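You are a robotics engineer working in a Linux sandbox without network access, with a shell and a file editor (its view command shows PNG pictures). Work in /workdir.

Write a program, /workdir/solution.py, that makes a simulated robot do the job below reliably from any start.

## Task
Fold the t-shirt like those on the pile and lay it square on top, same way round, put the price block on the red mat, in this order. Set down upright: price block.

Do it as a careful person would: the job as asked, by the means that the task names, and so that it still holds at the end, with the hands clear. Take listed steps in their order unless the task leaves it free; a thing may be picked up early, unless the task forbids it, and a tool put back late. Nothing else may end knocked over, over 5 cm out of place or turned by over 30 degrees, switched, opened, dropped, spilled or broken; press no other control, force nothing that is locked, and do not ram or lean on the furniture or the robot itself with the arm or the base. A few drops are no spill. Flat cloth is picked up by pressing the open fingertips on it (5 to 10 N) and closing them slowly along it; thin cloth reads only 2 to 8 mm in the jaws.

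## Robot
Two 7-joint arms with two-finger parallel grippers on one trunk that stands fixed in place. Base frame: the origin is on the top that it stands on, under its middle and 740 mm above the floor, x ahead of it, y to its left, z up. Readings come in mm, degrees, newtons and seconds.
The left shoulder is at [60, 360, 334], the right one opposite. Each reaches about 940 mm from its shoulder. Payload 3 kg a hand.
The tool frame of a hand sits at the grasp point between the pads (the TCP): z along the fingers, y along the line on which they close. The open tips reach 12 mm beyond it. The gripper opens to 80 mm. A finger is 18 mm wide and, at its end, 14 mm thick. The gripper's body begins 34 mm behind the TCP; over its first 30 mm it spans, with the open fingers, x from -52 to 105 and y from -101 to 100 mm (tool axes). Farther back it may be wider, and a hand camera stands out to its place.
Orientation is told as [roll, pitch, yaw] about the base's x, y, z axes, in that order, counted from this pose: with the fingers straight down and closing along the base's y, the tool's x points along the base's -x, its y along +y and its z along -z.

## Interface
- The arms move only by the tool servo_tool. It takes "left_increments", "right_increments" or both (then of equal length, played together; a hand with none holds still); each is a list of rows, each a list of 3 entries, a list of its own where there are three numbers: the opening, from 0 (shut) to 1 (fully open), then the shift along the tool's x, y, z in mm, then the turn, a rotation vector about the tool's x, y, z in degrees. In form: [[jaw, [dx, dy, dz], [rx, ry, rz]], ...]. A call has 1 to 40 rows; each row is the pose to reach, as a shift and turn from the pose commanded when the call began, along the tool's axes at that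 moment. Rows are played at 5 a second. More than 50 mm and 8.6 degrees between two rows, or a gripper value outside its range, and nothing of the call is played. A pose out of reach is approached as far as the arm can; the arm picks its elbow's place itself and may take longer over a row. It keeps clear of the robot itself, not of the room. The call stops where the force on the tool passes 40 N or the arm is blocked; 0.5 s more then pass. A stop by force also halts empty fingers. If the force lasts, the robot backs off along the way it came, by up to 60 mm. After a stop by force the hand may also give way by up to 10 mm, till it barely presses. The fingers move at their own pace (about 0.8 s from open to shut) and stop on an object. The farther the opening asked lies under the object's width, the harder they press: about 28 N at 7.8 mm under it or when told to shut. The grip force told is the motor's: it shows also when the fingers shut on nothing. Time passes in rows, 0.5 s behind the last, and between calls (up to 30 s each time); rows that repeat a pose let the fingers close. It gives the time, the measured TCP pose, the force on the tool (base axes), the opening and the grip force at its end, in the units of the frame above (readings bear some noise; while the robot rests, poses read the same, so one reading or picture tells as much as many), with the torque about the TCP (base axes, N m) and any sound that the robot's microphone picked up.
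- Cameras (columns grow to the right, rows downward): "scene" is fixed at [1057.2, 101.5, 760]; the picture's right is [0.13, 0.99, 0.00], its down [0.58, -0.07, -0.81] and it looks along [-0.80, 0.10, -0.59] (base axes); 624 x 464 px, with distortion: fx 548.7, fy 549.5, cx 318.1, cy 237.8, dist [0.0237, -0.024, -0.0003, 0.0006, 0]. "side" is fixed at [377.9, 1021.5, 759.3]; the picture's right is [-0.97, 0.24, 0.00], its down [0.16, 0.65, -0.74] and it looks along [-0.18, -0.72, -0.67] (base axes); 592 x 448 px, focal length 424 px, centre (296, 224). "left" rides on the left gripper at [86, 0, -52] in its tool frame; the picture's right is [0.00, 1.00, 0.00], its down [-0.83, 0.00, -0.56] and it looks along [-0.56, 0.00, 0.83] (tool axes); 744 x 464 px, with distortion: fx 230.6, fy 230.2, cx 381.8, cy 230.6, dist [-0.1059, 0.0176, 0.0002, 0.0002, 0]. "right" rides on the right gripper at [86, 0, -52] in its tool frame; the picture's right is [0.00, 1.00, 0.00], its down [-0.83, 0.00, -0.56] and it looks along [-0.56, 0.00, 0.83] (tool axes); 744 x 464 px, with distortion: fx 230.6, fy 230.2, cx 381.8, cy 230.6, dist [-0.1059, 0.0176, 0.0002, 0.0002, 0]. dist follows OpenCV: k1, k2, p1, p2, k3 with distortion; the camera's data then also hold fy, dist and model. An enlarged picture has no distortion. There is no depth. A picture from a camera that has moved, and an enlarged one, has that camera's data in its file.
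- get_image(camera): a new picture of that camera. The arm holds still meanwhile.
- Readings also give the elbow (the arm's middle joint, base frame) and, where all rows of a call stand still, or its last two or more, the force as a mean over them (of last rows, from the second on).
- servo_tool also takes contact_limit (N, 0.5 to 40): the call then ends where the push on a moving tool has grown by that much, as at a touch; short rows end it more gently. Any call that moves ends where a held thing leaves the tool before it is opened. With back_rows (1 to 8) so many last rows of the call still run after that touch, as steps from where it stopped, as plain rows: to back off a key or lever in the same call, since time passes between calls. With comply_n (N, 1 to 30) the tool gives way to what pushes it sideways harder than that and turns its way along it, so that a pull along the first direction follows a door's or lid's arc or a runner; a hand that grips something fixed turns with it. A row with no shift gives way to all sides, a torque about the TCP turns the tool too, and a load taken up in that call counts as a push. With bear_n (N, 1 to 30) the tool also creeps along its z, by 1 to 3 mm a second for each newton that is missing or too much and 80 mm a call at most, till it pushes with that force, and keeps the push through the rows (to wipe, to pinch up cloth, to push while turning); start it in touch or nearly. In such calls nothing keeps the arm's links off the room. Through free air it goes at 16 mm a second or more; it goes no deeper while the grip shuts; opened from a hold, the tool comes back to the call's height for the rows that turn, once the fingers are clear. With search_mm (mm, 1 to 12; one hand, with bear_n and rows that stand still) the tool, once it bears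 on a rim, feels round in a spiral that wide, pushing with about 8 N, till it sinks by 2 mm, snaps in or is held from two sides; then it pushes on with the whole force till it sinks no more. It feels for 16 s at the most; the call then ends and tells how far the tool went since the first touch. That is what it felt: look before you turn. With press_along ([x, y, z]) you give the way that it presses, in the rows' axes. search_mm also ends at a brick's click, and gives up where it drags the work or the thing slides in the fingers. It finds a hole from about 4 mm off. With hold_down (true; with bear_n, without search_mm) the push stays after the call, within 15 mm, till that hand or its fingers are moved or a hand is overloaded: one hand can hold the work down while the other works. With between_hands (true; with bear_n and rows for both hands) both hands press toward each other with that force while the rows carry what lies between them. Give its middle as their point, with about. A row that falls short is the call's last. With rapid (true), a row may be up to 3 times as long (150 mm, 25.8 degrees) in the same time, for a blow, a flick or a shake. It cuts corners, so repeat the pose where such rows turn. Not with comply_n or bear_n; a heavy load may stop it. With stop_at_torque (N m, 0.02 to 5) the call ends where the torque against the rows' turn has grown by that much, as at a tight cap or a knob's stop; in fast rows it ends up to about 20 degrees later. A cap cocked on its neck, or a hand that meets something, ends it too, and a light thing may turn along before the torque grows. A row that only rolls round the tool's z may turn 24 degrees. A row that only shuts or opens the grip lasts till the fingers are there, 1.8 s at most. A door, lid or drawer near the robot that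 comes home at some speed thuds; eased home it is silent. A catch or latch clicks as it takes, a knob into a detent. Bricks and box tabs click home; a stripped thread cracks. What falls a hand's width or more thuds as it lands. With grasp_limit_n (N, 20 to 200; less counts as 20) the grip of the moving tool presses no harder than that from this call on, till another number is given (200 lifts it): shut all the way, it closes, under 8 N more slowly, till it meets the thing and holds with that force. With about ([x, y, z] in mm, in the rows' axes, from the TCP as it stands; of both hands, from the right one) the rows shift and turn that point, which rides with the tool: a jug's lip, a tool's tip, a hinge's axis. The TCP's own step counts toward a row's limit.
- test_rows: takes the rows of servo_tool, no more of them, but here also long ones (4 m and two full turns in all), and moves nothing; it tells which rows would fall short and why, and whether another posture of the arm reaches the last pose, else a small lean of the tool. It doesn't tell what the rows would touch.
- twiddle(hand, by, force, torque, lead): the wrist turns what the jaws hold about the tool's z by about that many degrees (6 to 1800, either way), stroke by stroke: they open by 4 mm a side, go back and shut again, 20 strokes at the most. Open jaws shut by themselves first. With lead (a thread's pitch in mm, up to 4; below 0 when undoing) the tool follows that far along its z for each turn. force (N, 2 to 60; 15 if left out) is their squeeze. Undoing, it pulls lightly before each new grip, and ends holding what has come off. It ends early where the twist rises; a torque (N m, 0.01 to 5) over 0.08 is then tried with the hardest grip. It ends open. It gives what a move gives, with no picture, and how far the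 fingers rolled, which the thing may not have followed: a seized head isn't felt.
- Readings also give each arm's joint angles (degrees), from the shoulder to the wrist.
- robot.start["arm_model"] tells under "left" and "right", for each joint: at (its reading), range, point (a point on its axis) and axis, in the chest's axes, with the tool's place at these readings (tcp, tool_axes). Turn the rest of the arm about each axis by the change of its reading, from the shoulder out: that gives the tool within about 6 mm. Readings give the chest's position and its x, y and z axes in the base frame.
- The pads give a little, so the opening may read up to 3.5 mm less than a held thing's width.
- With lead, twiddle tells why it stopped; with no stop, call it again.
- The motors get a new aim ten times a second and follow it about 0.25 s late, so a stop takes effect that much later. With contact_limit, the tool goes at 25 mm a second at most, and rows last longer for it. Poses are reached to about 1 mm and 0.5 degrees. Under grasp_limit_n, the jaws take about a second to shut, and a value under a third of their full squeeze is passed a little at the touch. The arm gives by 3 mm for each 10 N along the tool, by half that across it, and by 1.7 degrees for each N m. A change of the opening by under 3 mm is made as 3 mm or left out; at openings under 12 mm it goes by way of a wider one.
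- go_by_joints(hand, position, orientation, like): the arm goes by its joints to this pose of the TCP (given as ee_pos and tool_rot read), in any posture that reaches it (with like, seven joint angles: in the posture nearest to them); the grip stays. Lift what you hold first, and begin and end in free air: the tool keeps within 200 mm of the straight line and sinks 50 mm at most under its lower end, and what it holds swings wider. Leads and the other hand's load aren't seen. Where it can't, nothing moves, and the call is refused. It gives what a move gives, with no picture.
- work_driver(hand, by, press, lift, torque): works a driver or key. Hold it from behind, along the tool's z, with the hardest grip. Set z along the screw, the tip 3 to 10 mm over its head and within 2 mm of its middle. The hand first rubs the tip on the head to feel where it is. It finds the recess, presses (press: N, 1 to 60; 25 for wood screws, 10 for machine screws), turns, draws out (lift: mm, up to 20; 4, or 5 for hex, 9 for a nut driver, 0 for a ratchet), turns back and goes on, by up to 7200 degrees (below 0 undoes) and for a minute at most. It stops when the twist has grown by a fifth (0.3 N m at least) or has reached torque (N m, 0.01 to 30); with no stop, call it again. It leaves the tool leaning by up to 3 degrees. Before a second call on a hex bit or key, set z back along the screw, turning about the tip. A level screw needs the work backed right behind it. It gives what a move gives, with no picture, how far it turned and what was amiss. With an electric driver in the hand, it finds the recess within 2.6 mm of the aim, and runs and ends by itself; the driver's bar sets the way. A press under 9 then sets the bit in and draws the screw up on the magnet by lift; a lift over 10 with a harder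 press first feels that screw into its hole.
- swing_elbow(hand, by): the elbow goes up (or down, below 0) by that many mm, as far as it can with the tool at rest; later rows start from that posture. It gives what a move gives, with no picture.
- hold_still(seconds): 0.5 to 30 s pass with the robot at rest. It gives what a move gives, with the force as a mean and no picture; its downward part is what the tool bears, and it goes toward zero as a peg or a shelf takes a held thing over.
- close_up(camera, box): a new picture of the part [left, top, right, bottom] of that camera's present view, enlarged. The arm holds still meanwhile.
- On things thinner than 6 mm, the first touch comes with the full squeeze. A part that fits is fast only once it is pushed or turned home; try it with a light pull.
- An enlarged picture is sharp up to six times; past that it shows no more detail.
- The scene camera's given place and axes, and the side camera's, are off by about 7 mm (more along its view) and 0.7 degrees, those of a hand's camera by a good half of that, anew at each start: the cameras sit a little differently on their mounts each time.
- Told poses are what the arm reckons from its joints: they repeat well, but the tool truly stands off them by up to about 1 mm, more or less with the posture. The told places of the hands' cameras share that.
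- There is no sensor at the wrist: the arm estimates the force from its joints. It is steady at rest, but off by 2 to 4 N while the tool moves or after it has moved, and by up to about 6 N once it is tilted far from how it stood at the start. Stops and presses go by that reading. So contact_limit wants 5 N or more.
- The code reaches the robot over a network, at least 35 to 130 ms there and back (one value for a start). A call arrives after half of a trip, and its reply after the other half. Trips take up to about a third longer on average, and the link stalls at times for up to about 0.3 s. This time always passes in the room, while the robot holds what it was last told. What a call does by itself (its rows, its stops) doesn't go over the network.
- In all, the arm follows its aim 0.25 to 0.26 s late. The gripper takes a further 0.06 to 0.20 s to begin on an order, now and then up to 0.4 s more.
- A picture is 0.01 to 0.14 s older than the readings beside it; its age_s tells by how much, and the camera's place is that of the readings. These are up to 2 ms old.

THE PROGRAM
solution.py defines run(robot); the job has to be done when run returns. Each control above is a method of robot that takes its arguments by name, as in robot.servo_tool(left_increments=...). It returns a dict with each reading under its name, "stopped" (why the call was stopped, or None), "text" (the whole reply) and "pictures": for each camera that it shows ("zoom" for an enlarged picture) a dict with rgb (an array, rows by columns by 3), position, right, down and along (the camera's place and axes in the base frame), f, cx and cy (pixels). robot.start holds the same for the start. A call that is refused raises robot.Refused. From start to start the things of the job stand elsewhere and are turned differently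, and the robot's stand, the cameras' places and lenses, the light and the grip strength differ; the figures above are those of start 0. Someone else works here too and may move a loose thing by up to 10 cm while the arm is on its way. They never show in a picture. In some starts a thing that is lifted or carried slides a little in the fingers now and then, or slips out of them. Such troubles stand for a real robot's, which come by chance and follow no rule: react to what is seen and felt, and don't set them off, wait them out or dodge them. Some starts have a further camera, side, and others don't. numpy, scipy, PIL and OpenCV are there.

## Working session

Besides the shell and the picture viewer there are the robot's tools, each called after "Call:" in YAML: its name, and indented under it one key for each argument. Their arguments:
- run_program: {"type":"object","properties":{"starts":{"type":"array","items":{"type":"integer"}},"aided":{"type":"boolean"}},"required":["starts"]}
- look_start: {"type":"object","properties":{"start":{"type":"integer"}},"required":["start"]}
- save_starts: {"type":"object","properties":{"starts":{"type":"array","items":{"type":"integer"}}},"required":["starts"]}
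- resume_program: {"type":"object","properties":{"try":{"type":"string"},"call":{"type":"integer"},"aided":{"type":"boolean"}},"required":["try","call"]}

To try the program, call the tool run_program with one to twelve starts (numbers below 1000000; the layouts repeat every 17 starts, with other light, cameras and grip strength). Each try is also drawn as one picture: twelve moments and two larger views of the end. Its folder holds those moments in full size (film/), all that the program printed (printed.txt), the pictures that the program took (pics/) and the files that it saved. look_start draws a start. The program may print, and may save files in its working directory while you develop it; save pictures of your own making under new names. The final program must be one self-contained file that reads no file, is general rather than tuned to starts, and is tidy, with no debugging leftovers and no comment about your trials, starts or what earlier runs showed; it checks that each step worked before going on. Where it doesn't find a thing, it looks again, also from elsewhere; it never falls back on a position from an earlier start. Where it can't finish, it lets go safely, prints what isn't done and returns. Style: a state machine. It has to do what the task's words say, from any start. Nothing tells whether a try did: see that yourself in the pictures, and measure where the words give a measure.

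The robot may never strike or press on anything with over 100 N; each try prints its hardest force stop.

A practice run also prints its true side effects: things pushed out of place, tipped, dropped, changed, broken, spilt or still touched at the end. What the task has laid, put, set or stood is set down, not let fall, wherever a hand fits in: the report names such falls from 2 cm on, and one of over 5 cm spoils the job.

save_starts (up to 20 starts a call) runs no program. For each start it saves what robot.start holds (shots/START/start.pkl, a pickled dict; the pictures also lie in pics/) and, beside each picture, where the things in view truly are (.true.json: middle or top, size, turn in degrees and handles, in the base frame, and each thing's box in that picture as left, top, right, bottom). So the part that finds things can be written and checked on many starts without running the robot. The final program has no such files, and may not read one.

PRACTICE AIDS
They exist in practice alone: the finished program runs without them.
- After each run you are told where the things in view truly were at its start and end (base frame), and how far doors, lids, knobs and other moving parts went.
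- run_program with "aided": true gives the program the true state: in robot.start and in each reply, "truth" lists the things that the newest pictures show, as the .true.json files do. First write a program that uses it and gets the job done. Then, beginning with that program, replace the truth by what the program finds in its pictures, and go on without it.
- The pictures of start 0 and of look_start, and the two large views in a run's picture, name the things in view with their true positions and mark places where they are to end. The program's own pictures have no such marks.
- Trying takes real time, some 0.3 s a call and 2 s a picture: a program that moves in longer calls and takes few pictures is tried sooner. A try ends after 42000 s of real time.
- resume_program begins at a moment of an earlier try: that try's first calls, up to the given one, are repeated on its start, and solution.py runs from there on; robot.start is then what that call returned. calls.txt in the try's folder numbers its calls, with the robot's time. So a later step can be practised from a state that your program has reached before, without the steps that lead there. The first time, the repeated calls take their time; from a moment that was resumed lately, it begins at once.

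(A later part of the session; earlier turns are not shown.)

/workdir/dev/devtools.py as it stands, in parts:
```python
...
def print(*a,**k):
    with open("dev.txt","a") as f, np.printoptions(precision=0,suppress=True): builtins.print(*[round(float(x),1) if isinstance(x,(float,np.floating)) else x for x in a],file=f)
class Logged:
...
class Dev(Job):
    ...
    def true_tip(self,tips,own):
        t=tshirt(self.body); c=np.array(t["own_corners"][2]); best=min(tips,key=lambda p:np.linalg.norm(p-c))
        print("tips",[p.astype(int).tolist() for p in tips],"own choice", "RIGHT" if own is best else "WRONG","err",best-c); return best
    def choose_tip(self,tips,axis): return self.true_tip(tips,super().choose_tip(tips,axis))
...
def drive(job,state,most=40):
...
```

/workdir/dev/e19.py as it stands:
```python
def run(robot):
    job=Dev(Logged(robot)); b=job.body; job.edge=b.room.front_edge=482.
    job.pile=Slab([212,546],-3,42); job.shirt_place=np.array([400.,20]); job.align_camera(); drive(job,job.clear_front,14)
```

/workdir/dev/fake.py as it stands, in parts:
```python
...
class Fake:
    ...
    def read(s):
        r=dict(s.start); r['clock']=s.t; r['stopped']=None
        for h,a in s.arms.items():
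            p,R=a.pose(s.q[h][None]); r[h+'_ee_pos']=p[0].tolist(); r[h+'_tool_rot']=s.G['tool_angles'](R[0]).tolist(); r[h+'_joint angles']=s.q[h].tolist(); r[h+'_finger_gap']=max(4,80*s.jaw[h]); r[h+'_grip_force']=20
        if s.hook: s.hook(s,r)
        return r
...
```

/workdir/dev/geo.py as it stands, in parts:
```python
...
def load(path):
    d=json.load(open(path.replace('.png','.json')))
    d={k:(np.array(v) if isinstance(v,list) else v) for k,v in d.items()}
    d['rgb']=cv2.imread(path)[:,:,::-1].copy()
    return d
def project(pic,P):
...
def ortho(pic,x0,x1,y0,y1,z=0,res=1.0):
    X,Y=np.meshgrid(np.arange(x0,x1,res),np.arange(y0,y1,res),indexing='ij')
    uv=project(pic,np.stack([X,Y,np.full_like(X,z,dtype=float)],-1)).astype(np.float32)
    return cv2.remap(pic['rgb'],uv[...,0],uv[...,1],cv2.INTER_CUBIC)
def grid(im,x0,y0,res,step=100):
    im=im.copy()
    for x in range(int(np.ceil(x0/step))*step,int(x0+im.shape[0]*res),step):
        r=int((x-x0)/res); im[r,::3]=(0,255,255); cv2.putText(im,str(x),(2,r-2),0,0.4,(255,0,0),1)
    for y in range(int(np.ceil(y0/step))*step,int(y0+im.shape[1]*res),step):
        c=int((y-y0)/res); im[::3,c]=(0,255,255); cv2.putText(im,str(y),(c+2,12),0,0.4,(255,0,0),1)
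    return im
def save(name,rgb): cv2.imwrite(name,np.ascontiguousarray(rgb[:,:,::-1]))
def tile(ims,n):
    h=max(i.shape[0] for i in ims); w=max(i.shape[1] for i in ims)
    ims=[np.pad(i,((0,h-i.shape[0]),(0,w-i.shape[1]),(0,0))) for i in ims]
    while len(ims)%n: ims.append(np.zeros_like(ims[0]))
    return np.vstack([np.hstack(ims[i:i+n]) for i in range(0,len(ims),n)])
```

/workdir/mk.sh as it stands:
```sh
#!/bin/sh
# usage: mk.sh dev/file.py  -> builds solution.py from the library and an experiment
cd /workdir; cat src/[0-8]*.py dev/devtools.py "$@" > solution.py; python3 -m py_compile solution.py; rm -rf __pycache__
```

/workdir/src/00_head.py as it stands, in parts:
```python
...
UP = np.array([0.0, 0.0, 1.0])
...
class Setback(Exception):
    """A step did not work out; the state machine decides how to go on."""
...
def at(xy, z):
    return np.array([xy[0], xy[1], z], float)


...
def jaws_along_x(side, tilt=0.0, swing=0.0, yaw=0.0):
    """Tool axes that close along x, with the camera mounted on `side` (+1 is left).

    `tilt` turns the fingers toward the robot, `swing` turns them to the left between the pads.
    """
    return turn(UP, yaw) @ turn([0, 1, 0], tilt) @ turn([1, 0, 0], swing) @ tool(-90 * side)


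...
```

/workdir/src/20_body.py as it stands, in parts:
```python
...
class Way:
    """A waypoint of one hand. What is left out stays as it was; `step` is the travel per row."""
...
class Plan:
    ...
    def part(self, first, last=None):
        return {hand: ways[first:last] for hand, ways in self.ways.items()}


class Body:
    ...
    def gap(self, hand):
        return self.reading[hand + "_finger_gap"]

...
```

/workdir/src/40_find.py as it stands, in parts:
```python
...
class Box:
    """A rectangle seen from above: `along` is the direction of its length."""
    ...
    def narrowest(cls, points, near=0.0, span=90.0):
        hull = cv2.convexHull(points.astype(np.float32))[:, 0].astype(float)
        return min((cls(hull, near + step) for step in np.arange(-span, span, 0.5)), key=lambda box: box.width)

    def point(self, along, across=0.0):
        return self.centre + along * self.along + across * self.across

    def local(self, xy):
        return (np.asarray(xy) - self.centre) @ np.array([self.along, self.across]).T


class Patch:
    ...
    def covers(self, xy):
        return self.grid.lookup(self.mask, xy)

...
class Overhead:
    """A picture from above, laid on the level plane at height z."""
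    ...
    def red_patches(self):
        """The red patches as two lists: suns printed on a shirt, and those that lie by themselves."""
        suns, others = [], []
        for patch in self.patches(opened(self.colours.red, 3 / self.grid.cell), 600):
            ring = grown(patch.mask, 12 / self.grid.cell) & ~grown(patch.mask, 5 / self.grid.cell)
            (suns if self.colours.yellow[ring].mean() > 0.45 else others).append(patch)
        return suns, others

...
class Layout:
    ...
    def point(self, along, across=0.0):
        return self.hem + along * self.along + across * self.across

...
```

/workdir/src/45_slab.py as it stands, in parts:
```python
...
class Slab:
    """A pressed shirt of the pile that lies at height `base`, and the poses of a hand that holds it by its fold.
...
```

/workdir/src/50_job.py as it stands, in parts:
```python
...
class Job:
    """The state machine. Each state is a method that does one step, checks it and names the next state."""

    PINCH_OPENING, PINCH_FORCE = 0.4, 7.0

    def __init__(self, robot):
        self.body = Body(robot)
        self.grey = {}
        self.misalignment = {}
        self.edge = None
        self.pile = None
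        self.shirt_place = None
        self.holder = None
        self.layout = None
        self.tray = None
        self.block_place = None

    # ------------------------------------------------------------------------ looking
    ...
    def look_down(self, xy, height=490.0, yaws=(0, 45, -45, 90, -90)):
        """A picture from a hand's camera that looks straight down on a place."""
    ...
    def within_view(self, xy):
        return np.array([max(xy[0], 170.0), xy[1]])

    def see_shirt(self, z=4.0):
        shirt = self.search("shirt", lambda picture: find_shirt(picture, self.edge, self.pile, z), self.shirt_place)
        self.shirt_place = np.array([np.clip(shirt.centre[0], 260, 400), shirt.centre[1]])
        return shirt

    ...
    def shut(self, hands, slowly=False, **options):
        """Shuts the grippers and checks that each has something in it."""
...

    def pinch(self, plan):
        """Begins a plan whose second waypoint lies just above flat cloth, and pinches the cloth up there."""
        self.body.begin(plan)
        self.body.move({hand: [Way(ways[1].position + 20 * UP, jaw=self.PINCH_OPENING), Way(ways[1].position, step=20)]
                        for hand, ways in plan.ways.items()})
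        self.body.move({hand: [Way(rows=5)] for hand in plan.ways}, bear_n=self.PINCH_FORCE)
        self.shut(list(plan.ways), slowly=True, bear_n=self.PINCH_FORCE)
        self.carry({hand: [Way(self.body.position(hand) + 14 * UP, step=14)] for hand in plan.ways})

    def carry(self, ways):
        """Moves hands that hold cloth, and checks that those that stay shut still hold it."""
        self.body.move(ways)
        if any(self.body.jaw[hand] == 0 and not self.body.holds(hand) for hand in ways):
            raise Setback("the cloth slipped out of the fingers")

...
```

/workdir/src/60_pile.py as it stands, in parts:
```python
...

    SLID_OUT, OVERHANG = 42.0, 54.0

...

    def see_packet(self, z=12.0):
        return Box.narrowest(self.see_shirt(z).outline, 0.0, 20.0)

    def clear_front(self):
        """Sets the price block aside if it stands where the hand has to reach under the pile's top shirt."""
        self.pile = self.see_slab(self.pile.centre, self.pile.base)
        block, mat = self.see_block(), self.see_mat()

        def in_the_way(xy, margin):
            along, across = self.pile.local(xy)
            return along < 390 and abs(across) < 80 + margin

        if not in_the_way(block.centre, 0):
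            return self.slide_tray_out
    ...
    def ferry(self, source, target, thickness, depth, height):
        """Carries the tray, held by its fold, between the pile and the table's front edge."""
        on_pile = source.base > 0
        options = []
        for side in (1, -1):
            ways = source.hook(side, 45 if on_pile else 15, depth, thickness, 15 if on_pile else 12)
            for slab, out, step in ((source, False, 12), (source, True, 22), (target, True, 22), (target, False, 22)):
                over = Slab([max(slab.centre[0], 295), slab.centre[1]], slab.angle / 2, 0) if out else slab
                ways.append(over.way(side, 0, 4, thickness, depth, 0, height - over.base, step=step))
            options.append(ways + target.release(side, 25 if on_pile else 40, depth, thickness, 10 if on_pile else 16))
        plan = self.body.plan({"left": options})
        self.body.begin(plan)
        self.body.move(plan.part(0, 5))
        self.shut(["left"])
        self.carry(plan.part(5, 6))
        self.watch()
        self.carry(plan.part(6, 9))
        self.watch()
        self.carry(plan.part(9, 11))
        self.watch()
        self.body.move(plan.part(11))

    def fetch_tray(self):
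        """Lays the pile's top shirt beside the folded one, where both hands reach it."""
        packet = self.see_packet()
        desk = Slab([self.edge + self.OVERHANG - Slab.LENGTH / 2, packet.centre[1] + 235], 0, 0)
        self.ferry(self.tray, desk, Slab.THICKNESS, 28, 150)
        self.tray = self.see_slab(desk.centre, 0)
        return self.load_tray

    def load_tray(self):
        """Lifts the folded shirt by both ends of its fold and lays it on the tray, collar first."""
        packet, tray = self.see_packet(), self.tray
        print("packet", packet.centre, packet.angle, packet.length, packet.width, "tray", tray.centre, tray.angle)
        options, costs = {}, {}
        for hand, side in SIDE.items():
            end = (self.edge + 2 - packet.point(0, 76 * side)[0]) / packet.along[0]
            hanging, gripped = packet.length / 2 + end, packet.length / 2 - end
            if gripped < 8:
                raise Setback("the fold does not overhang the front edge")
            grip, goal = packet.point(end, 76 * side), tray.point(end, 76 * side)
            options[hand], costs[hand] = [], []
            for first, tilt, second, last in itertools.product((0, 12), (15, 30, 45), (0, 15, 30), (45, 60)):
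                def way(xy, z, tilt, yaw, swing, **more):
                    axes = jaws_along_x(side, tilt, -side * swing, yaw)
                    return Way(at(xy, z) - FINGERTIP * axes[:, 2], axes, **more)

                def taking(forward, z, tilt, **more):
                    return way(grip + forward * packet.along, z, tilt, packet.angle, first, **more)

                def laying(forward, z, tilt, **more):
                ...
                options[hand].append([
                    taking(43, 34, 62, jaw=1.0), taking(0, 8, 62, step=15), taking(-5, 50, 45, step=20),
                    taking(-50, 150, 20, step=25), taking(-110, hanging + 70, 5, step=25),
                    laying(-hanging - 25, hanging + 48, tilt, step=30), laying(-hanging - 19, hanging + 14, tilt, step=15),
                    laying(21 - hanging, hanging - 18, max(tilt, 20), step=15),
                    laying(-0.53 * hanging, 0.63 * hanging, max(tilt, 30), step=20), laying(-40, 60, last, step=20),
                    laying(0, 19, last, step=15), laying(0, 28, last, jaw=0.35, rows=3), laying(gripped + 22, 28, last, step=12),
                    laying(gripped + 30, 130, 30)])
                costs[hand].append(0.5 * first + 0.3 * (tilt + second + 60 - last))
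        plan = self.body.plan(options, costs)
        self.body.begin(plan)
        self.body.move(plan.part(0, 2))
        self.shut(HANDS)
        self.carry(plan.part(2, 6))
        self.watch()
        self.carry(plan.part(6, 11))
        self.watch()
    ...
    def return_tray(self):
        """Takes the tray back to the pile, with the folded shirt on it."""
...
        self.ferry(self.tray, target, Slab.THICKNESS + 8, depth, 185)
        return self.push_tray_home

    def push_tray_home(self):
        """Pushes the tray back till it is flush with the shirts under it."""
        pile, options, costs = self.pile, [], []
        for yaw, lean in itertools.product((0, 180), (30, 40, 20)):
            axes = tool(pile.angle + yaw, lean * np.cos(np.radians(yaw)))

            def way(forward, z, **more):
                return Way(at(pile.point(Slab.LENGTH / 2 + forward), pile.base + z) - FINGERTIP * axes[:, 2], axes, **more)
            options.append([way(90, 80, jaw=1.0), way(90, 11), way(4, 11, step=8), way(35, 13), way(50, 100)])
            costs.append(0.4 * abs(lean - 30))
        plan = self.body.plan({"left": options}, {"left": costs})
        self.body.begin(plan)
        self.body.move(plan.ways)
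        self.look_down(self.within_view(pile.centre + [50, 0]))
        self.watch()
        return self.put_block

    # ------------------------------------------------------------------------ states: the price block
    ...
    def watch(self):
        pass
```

View /workdir/runs/029_start8/film.png

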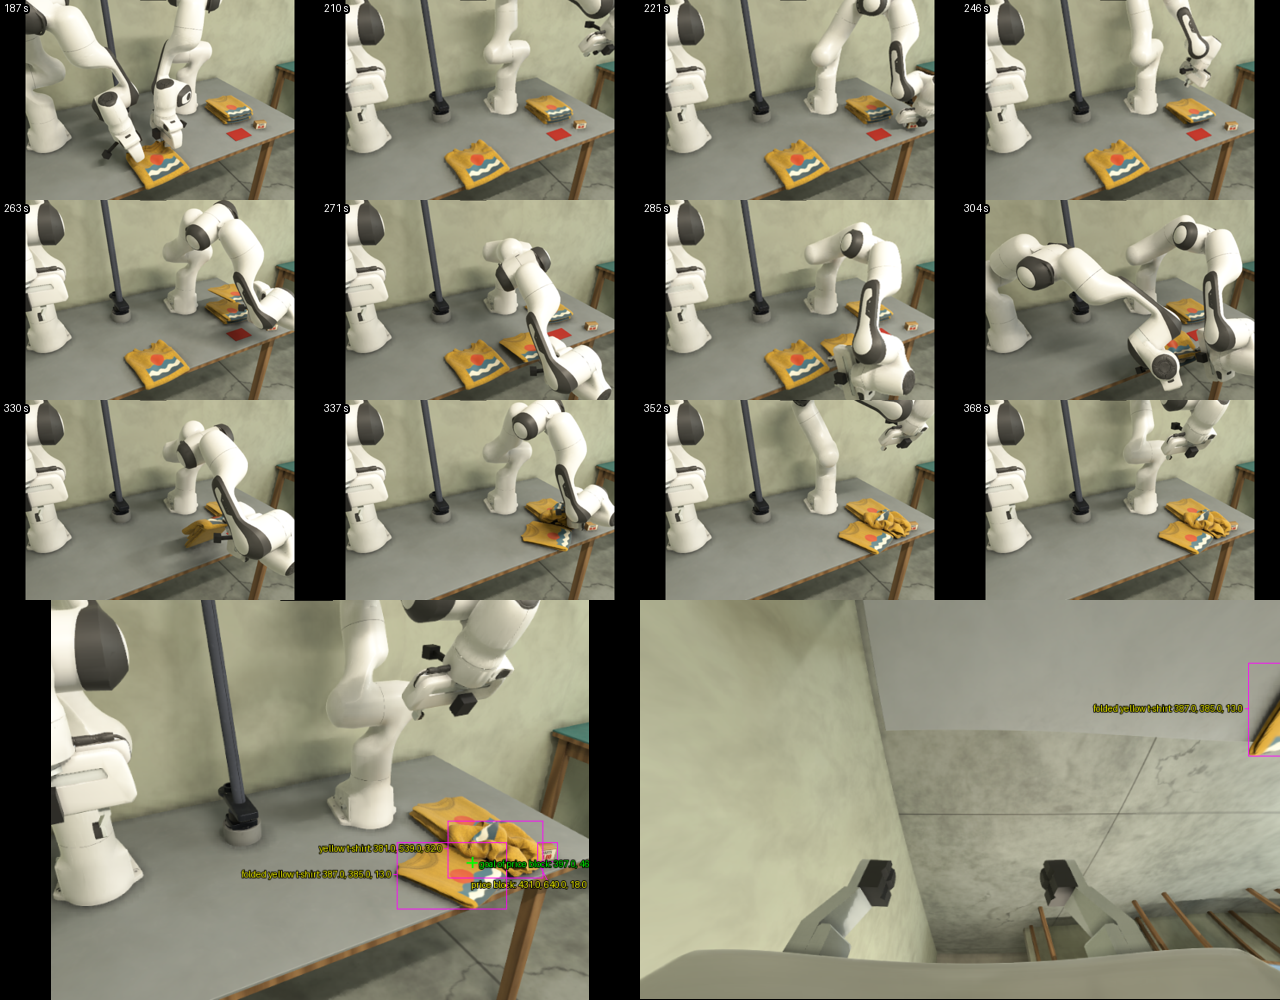

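```bash
cd /workdir && python3 - <<'E'
p='src/60_pile.py'; s=open(p).read()
s=s.replace("SLID_OUT, OVERHANG = 42.0, 54.0","SLID_OUT, OVERHANG, BARE = 42.0, 44.0, 36.0")
s=s.replace('''    def see_packet(self, z=12.0):
        return Box.narrowest(self.see_shirt(z).outline, 0.0, 20.0)
''','''    def see_packet(self, z=12.0):
        shirt = self.see_shirt(z)
        packet = Box.narrowest(shirt.outline, 0.0, 20.0)
        packet.sun = next((packet.local(sun.centre) for sun in shirt.view.red_patches()[0] if shirt.covers(sun.centre)), None)
        return packet

    def see_sun(self, place, z):
        suns = Overhead(self.look_down(self.within_view(place)), z, self.edge).red_patches()[0]
        sun = min(suns, key=lambda sun: np.linalg.norm(sun.centre - place), default=None)
        if sun is None or np.linalg.norm(sun.centre - place) > 80:
            raise Setback("the print does not show where it should")
        return sun.centre
''')
s=s.replace('''        packet, tray = self.see_packet(), self.tray
''','''        packet, tray = self.see_packet(), self.tray
        self.packet = packet
''')
s=s.replace("tray.point(end, 76 * side)","tray.point(Slab.LENGTH / 2 - self.BARE - gripped, 76 * side)")
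s=s.replace("itertools.product((0, 12), (15, 30, 45), (0, 15, 30), (45, 60))","itertools.product((0, 12), (15, 30, 45), (0, 15, 30), (35, 45))").replace("tilt + second + 60 - last","tilt + second + 45 - last")
s=s.replace('''        depth = min(38.0, self.tray.point(Slab.LENGTH / 2)[0] - self.edge - 6)
        target = Slab(self.pile.point(self.SLID_OUT), self.pile.angle, self.pile.base)
        self.ferry(self.tray, target, Slab.THICKNESS + 8, depth, 185)
''','''        target = Slab(self.pile.point(self.SLID_OUT - 10), self.pile.angle, self.pile.base)
        self.ferry(self.tray, target, Slab.THICKNESS, 28, 160)
''')
s=s.replace('''        self.shut(["left"])
        self.carry(plan.part(5, 6))
''','''        self.shut(["left"])
        if self.body.gap("left") > Slab.THICKNESS - 4:
            raise Setback("the fingers do not hold the tray alone")
        self.carry(plan.part(5, 6))
''')
s=s.replace('''        self.look_down(self.within_view(pile.centre + [50, 0]))
        self.watch()
        return self.put_block
''','''        self.watch()
        return self.square_shirt

    def square_shirt(self):
        """Draws the folded shirt by the middle of its fold till its edges lie over those of the pile."""
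        pile, packet, top = self.pile, self.packet, 3 * Slab.THICKNESS
        offset = pile.local(self.see_sun(pile.centre, top + 14)) - packet.sun
        print("offset", offset)
        self.watch()
        if np.abs(offset).max() < 7:
            return self.put_block
        fold, goal = pile.point(offset[0] + packet.length / 2 - 8, offset[1]), pile.point(packet.length / 2 - 8)
        options = []
        for side, tilt in itertools.product((1, -1), (0, 6)):
            options.append([Way(at(fold, top + 80), jaws_along_x(side, tilt, yaw=pile.angle)), Way(at(fold, top + 28)),
                            Way(at(goal, top + 20), step=6), Way(jaw=0.3, rows=3), Way(at(goal, top + 90), step=20)])
        plan = self.body.plan({"left": options}, {"left": [0, 5, 0, 5]})
        self.pinch(plan, 0.33, 7)
        self.carry(plan.part(2))
        return self.square_shirt
''')
open(p,'w').write(s)
p='src/50_job.py'; s=open(p).read()
s=s.replace("def pinch(self, plan):","def pinch(self, plan, opening=0.4, lift=14):").replace("jaw=self.PINCH_OPENING","jaw=opening").replace("+ 14 * UP, step=14)] for hand in plan.ways})","+ lift * UP, step=14)] for hand in plan.ways})").replace("PINCH_OPENING, PINCH_FORCE = 0.4, 7.0","PINCH_FORCE = 7.0").replace("        self.tray = None\n","        self.tray = None\n        self.packet = None\n")
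open(p,'w').write(s)
open('dev/e19.py','w').write('''def run(robot):
    job=Dev(Logged(robot)); b=job.body; job.edge=b.room.front_edge=482.; job.misalignment["left"]=np.array([-0.8,4.0])
    job.pile=Slab([213,545],-2,42); job.tray=Slab([432,254],0.1,0); job.shirt_place=np.array([400.,20]); drive(job,job.load_tray,7)
''')
E
./mk.sh dev/e19.py; sed -n 151,153p runs/029_start8/calls.txt
```

```text
151 278.2 s go_by_joints
152 278.3 s get_image
153 280.6 s go_by_joints
```

Call:
resume_program:
  try: "029_start8"
  call: 152
  aided: true

```text
start 8: the program ran to its end; ended at 421 s after 86 calls; force stops 0; side effects: none; picture: runs/030_start8/film.png
truly, at the start (base frame, mm): yellow t-shirt middle [254.0, -52.0, 26.0], its own corners (two of the hem, then the upper outer ends) [[236.0, -47.0, 1.0], [276.0, -101.0, 1.0], [302.0, -134.0, 5.0], [180.0, 14.0, 1.0]], the middle of its top edge [268.0, -166.0, 1.0], 24% lying open; price block middle [396.0, 600.0, 18.0], turned 73.0 degrees; red mat top [397.0, 465.0, 3.0], turned 90.0 degrees; folded yellow t-shirt middle [212.0, 546.0, 52.0], turned 87.0 degrees; folded yellow t-shirt middle [208.0, 555.0, 31.0], turned 88.0 degrees; folded yellow t-shirt middle [203.0, 551.0, 10.0], turned 85.0 degrees
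truly, at the end (base frame, mm): yellow t-shirt middle [202.0, 545.0, 78.0], its own corners (two of the hem, then the upper outer ends) [[120.0, 512.0, 74.0], [168.0, 659.0, 73.0], [158.0, 553.0, 68.0], [162.0, 527.0, 87.0]], the middle of its top edge [109.0, 536.0, 74.0], 28% lying open; price block middle [397.0, 466.0, 21.0], turned 16.0 degrees; red mat top [397.0, 465.0, 3.0], turned 90.0 degrees; folded yellow t-shirt middle [212.0, 546.0, 52.0], turned 89.0 degrees; folded yellow t-shirt middle [207.0, 554.0, 31.0], turned 88.0 degrees
```

```bash
cd /workdir; cut -c1-170 runs/030_start8/dev.txt | grep -v -E "go_by|truth" | sed -n '/STATE return_tray/,$p' | head -58; ls runs/030_start8/pics/*.png | xargs -n1 basename | tr '\n' ' '
```

```text
STATE return_tray call 19
PLAN ferry 27 {'l': 0}
  #21 servo t=318 (+3.2, real 7) L [518, 255, 51] [-78, 0, -90] F[0, 0, 2] gap 80.0/0.2 
  #22 servo t=320 (+1.8, real 13) L [518, 255, 51] [-78, 0, -90] F[-1, 1, 2] gap 13.3/33.2 
  #23 servo t=323 (+2.8, real 17) L [524, 254, 169] [-86, 0, -90] F[0, 0, 0] gap 13.3/32.9 
  T [425, 257, 162] y88.0 t4|
  #26 servo t=327 (+4.5, real 14) L [335, 540, 169] [-86, 0, -92] F[1, 0, 0] gap 13.3/32.5 
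  T [237, 546, 161] y87.0 t4| [209, 554, 31] y88.0 t0| [203, 551, 10] y85.0 t0|
  #29 servo t=330 (+2.4, real 17) L [325, 540, 107] [-74, 0, -92] F[-2, 1, 1] gap 13.3/33.5 
  T [231, 546, 79] y86.0 t16| [209, 554, 31] y88.0 t0| [203, 551, 10] y85.0 t0|
  #32 servo t=336 (+5.9, real 35) L [387, 538, 179] [-50, 0, -92] F[1, 1, 3] gap 80.0/0.1 
STATE push_tray_home call 32
PLAN push_tray_home 35 {'l': 3}
  #34 servo t=342 (+3.9, real 16) L [377, 539, 152] [0, -30, 178] F[1, 2, 1] gap 80.0/0.0 
  T [212, 546, 52] y89.0 t0| [207, 554, 31] y88.0 t0| [202, 550, 10] y86.0 t0|
STATE square_shirt call 36
offset [-29.  -2.]
  T [212, 546, 52] y89.0 t0| [207, 554, 31] y88.0 t0| [202, 550, 10] y86.0 t0|
PLAN square_shirt 7 {'l': 1} l.joint4=7@[282, 540, 91]
  #42 servo t=351 (+1.5, real 7) L [282, 541, 90] [-6, 0, -92] F[1, 1, 2] gap 26.7/0.1 
  #43 servo t=353 (+1.6, real 12) L [282, 541, 86] [-6, 0, -92] F[0, 1, 2] gap 26.7/0.1 
  #44 servo t=362 (+8.7, real 83) L [281, 542, 79] [-6, 0, -92] F[2, 1, 7] gap 2.3/16.9 
  #45 servo t=362 (+0.9, real 7) L [281, 541, 84] [-6, 0, -92] F[2, 1, 1] gap 2.3/16.9 
  #46 servo t=366 (+3.4, real 25) L [311, 541, 152] [-6, 0, -92] F[0, 1, 2] gap 23.5/0.0 
STATE square_shirt call 46
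  #48 servo t=370 (+1.6, real 1) L [256, 544, 399] [0, 34, 0] F[0, 0, 3] gap 79.8/0.1 
offset [-1.  1.]
  T [212, 546, 52] y89.0 t0| [207, 554, 31] y88.0 t0| [202, 550, 10] y86.0 t0|
STATE put_block call 51
PLAN move_block 35 {'l': 115}
  #59 servo t=384 (+1.3, real 1) L [432, 641, 140] [0, -20, -104] F[2, 2, 0] gap 59.7/0.0 
block [432. 641.] 76.0 54.8 25.5 again (array([438., 655.]), np.float64(77.0), np.float64(52.31772010876364), np.float64(24.35674459540178))
  #61 servo t=385 (+1.1, real 1) L [432, 640, 63] [0, -20, -104] F[0, 3, 1] gap 59.7/0.1 
  #62 servo t=387 (+2.3, real 1) L [432, 641, 20] [0, -20, -104] F[2, 0, -1] gap 59.7/0.1 
  #63 servo t=389 (+1.7, real 1) L [431, 640, 20] [0, -20, -104] F[2, 1, 1] gap 28.1/32.9 
  #64 servo t=392 (+3.6, real 3) L [398, 467, 34] [0, -20, -164] F[1, 1, -1] gap 28.1/33.2 
  #65 servo t=394 (+1.4, real 2) L [398, 466, 22] [0, -20, -164] F[1, 0, 2] gap 28.1/33.3 STOP stopped in row 1 (left hand): the force on the tool changed by as much as w
  #66 servo t=397 (+2.8, real 2) L [397, 466, 140] [0, -20, -164] F[2, 1, 0] gap 46.1/0.1 
STATE put_block call 66
  #68 servo t=403 (+1.6, real 1) L [414, 545, 399] [0, 34, 0] F[-1, 1, 2] gap 80.0/0.0 
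  #78 servo t=415 (+1.4, real 1) R [342, -400, 399] [0, 34, 0] F[0, 0, 2] gap 80.0/0.1 
SETBACK the red mat was not found
  T [212, 546, 52] y89.0 t0| [207, 554, 31] y88.0 t0|
186_left.png 188_left.png 195_scene.png 196_side.png 198_scene.png 199_side.png 204_left.png 205_scene.png 206_side.png 211_scene.png 212_side.png 214_scene.png 215_side.png 217_scene.png 218_side.png 222_scene.png 223_side.png 225_left.png 226_scene.png 227_side.png 237_left.png 238_scene.png 239_side.png 241_left.png 243_left.png 245_left.png 248_left.png 258_left.png 260_left.png 262_left.png 264_left.png 269_right.png 272_left.png 274_left.png 275_scene.png 276_side.png 
```

View /workdir/runs/030_start8/film.png

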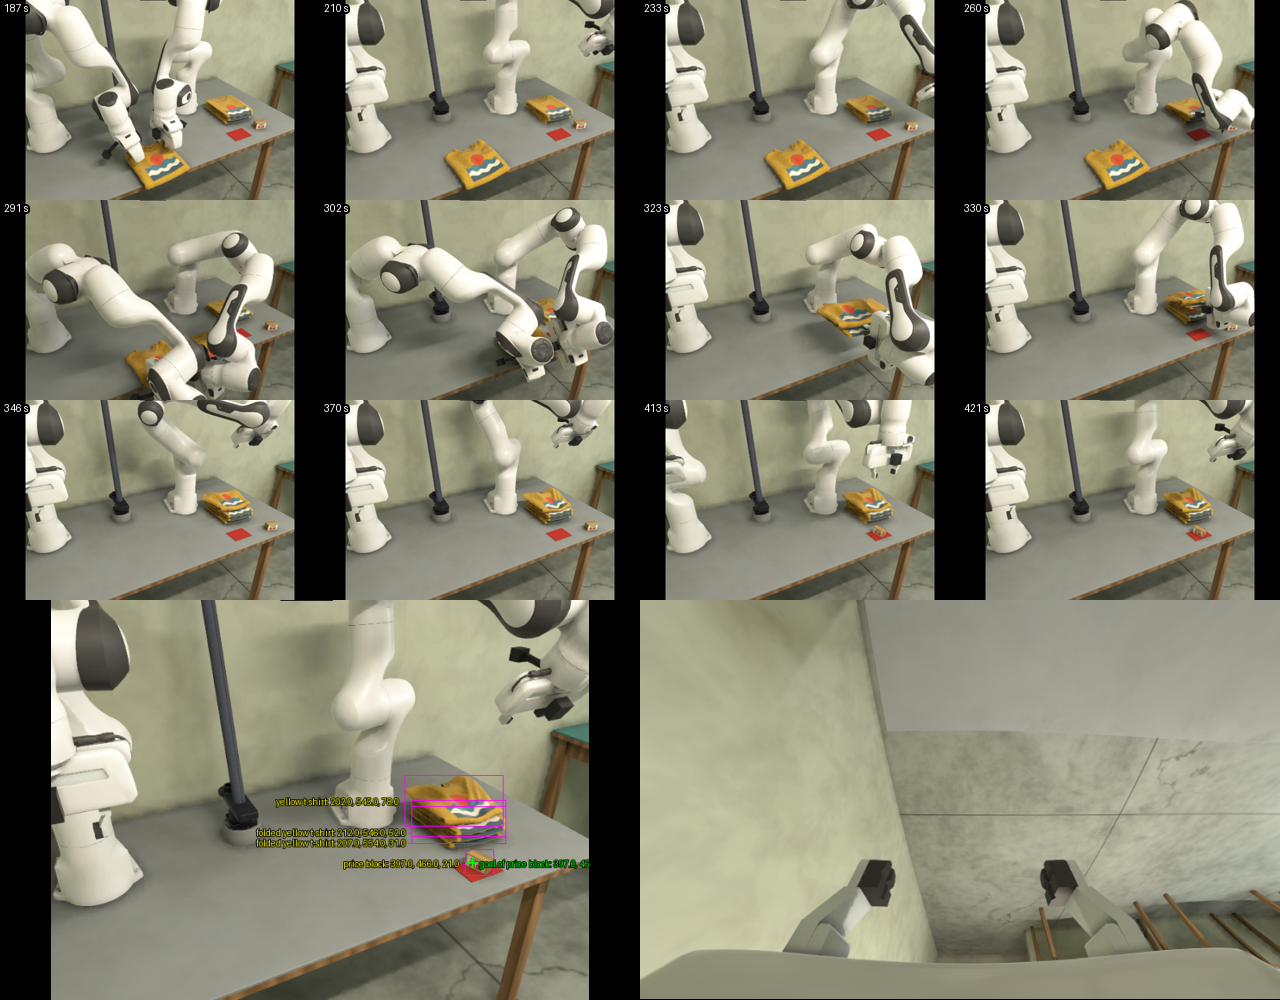

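```bash
cd /workdir/dev && cat > /tmp/v.py <<'E'
import sys,glob; sys.path.insert(0,'/workdir/dev')
from geo import *
d='/workdir/runs/030_start8/pics/'
ims=[grid(ortho(load(d+'204_left.png'),260,560,105,405,32,0.75),260,105,0.75)]+[grid(ortho(load(d+f),60,360,395,695,74,0.75),60,395,0.75) for f in ('225_left.png','237_left.png')]
p=load(d+'276_side.png'); u=project(p,np.array([212,546,60.])); k=1.9; ims.append(cv2.warpAffine(p['rgb'],np.array([[k,0,200-k*u[0]],[0,k,200-k*u[1]]]),(400,400),flags=cv2.INTER_CUBIC))
save('/tmp/s.png',tile(ims,4))
E
python3 /tmp/v.py; grep truth ../runs/030_start8/dev.txt | tail -1;  cat ../shots/8/pics/000_scene.true.json | python3 -c "
import json,sys
d=json.load(sys.stdin); print([k for k in d]); [print(t) for t in d['things'] if 'fold' in t['name']]"
```

```text
  truth [[120, 512, 74], [168, 659, 73], [158, 553, 68], [162, 527, 87]] [109, 536, 74] 105 0.3
['time_s', 'things']
{'name': 'folded yellow t-shirt', 'centre': [212.0, 546.0, 52.0], 'size': [189.0, 229.0, 21.0], 'yaw': 87.0, 'tilt': 0, 'foot_top_z': [42.0, 62.0], 'box': [449, 220, 527, 273]}
{'name': 'folded yellow t-shirt', 'centre': [208.0, 555.0, 31.0], 'size': [189.0, 229.0, 21.0], 'yaw': 88.0, 'tilt': 0, 'foot_top_z': [18.0, 43.0], 'box': [451, 260, 528, 282]}
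{'name': 'folded yellow t-shirt', 'centre': [203.0, 551.0, 10.0], 'size': [189.0, 229.0, 21.0], 'yaw': 85.0, 'tilt': 0, 'foot_top_z': [-2.0, 22.0], 'box': [449, 267, 523, 288]}
```

View /tmp/s.png

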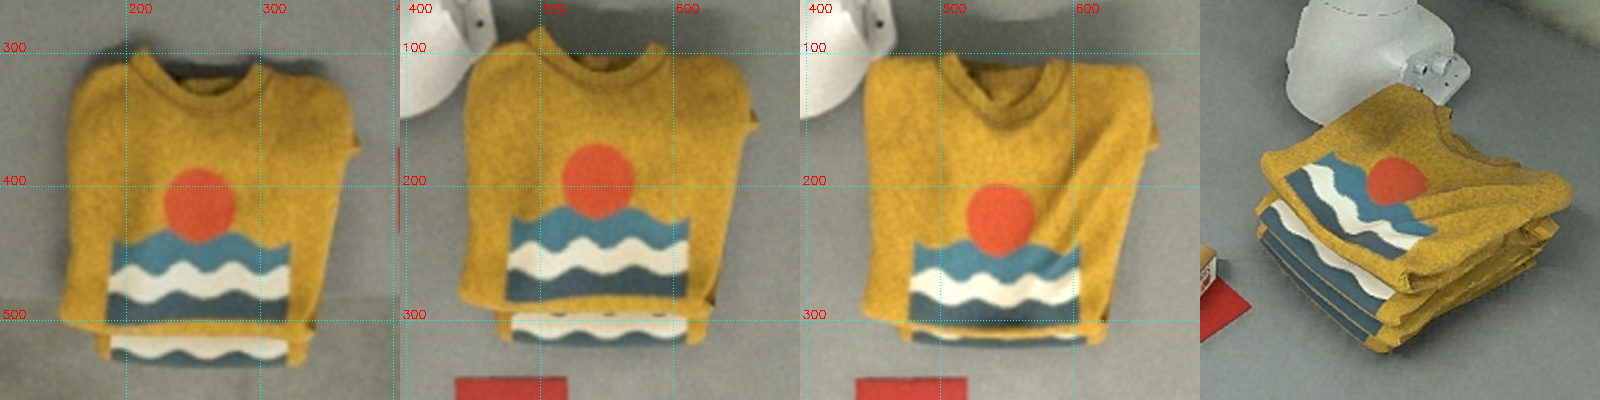

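```bash
cd /workdir && for d in runs/01[4567]_*; do echo -n "$(basename $d | sed 's/_start/\//') "; grep -E "^lobes" $d/dev.txt | grep -o "d=[0-9]*" | tr '\n' ' '; grep -E "^tips|^SETBACK" $d/dev.txt | sed 's/own choice//; s/tips//' | cut -c1-110 | tr '\n' '|'; echo; done; cd dev; cat > /tmp/v.py <<'E'
import sys,glob,os; sys.path.insert(0,'/workdir/dev')
from geo import *
ims=[]
for d in sorted(glob.glob('/workdir/runs/01[67]_*')):
    fs=[f for f in sorted(glob.glob(d+'/pics/*_scene.png')) if int(os.path.basename(f)[:3])>30]
    if not fs: continue
    p=load(fs[0]); Z,Y=np.meshgrid(np.arange(520,-20,-2.4),np.arange(-260,260,2.4),indexing='ij')
    uv=project(p,np.stack([np.full_like(Z,335),Y,Z],-1)).astype(np.float32); im=cv2.remap(p['rgb'],uv[...,0],uv[...,1],cv2.INTER_CUBIC)
    cv2.putText(im,d[-11:].replace('_start','/'),(3,12),0,0.45,(255,0,255),1); ims.append(im)
save('/tmp/s.png',tile(ims,8))
E
python3 /tmp/v.py
```

```text
014/8 
015/0 
015/1 
015/10 
015/13 
015/3 
015/5 
015/6 
015/8 
016/0 d=31 d=234 d=209  [[388, -199, 268], [425, -141, 271]]  RIGHT err [12.  3. -2.]| [[350, -65, 265], [283, -91, 268]]  RIGHT err [-14.  13.  -0.]|SETBACK the cloth slipped out of the fingers|
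016/1 d=232 d=31 d=206  [[426, -117, 273], [363, -213, 276], [428, -145, 276]]  RIGHT err [ 6.  4. -1.]| [[324, -62, 271], [276, -129, 274]]  RIGHT err [-13.   3.   1.]|SETBACK the left arm was stopped: True|
016/10 d=230 d=36 d=203  [[391, -205, 254], [440, -112, 266]]  RIGHT err [10.  2. -3.]| [[369, -80, 253], [286, -83, 265]]  RIGHT err [-7.  7. -1.]|SETBACK the left arm was stopped: True|
016/13 d=232 d=30 d=205  [[399, -202, 264], [432, -137, 276]]  RIGHT err [13.  7.  0.]| [[350, -68, 262], [292, -89, 271]]  RIGHT err [-7.  3.  2.]|SETBACK the left arm was stopped: True|
016/3 d=36 d=231 d=206 SETBACK a hand fell short of its pose|
016/5 d=38 d=224 d=199  [[407, -169, 255]]  RIGHT err [-8. 13. -3.]| [[384, -80, 249]]  RIGHT err [-6.  7. -3.]|SETBACK the left arm was stopped: True|
016/6 d=233 d=35 d=205  [[432, -127, 265], [369, -212, 268]]  RIGHT err [12.  7. -6.]| [[272, -112, 262], [341, -70, 265]]  RIGHT err [-19.  -2.  -1.]|SETBACK the left arm was stopped: True|
016/8 d=231 d=30 d=208  [[399, -193, 275], [420, -154, 281], [425, -130, 281]]  RIGHT err [5. 9. 4.]| [[338, -61, 269], [303, -75, 275]]  WRONG err [-17.   8.   5.]|SETBACK the left arm was stopped: True|
017/0 d=32 d=232 d=209  [[397, -194, 275], [423, -141, 278]]  RIGHT err [ 6. 10.  0.]| [[320, -70, 266], [290, -89, 269]]  RIGHT err [-19.  -4.   2.]|
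017/1 d=31 d=232 d=205  [[425, -152, 276], [393, -200, 279]]  RIGHT err [-2. 14.  3.]| [[310, -85, 273], [280, -102, 273]]  RIGHT err [-26. -20.   5.]|
017/10 d=36 d=226 d=201  [[375, -191, 253], [399, -150, 268]]  RIGHT err [ 5.  3. -0.]| [[334, -111, 250], [347, -86, 262]]  WRONG err [-5. -7. -0.]|SETBACK the hem does not lie free|
017/13 d=30 d=231 d=206  [[391, -194, 266], [422, -143, 278]]  RIGHT err [13.  7. -0.]| [[342, -66, 263], [304, -78, 275]]  RIGHT err [-11.   6.   0.]|
017/3 d=31 d=235 d=206  [[358, -205, 259], [426, -104, 268], [437, -131, 274]]  RIGHT err [ 1. -0. -6.]| [[330, -73, 258], [255, -128, 267]]  RIGHT err [-16.   5.  -3.]|SETBACK the fingers shut on nothing|
017/4 d=39 d=228 d=204  [[420, -102, 267], [386, -159, 267], [430, -51, 300]]  RIGHT err [-9. 13. -0.]| [[343, -117, 255], [346, -67, 270]]  RIGHT err [ 0. -7. -1.]|SETBACK the shirt does not lie flat|
017/5 d=40 d=224 d=198  [[438, -115, 260], [384, -181, 272]]  RIGHT err [-4. 16. -2.]| [[266, -130, 257], [329, -87, 266]]  RIGHT err [ -5. -13.  -3.]|SETBACK the fingers shut on nothing|
017/8 d=29 d=230 d=207  [[409, -174, 278], [419, -140, 281]]  RIGHT err [-4. 10.  7.]| [[332, -66, 266], [298, -83, 275]]  RIGHT err [-14.  -3.   4.]|grep: runs/014_start8/dev.txt: No such file or directory
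grep: runs/014_start8/dev.txt: No such file or directory
```

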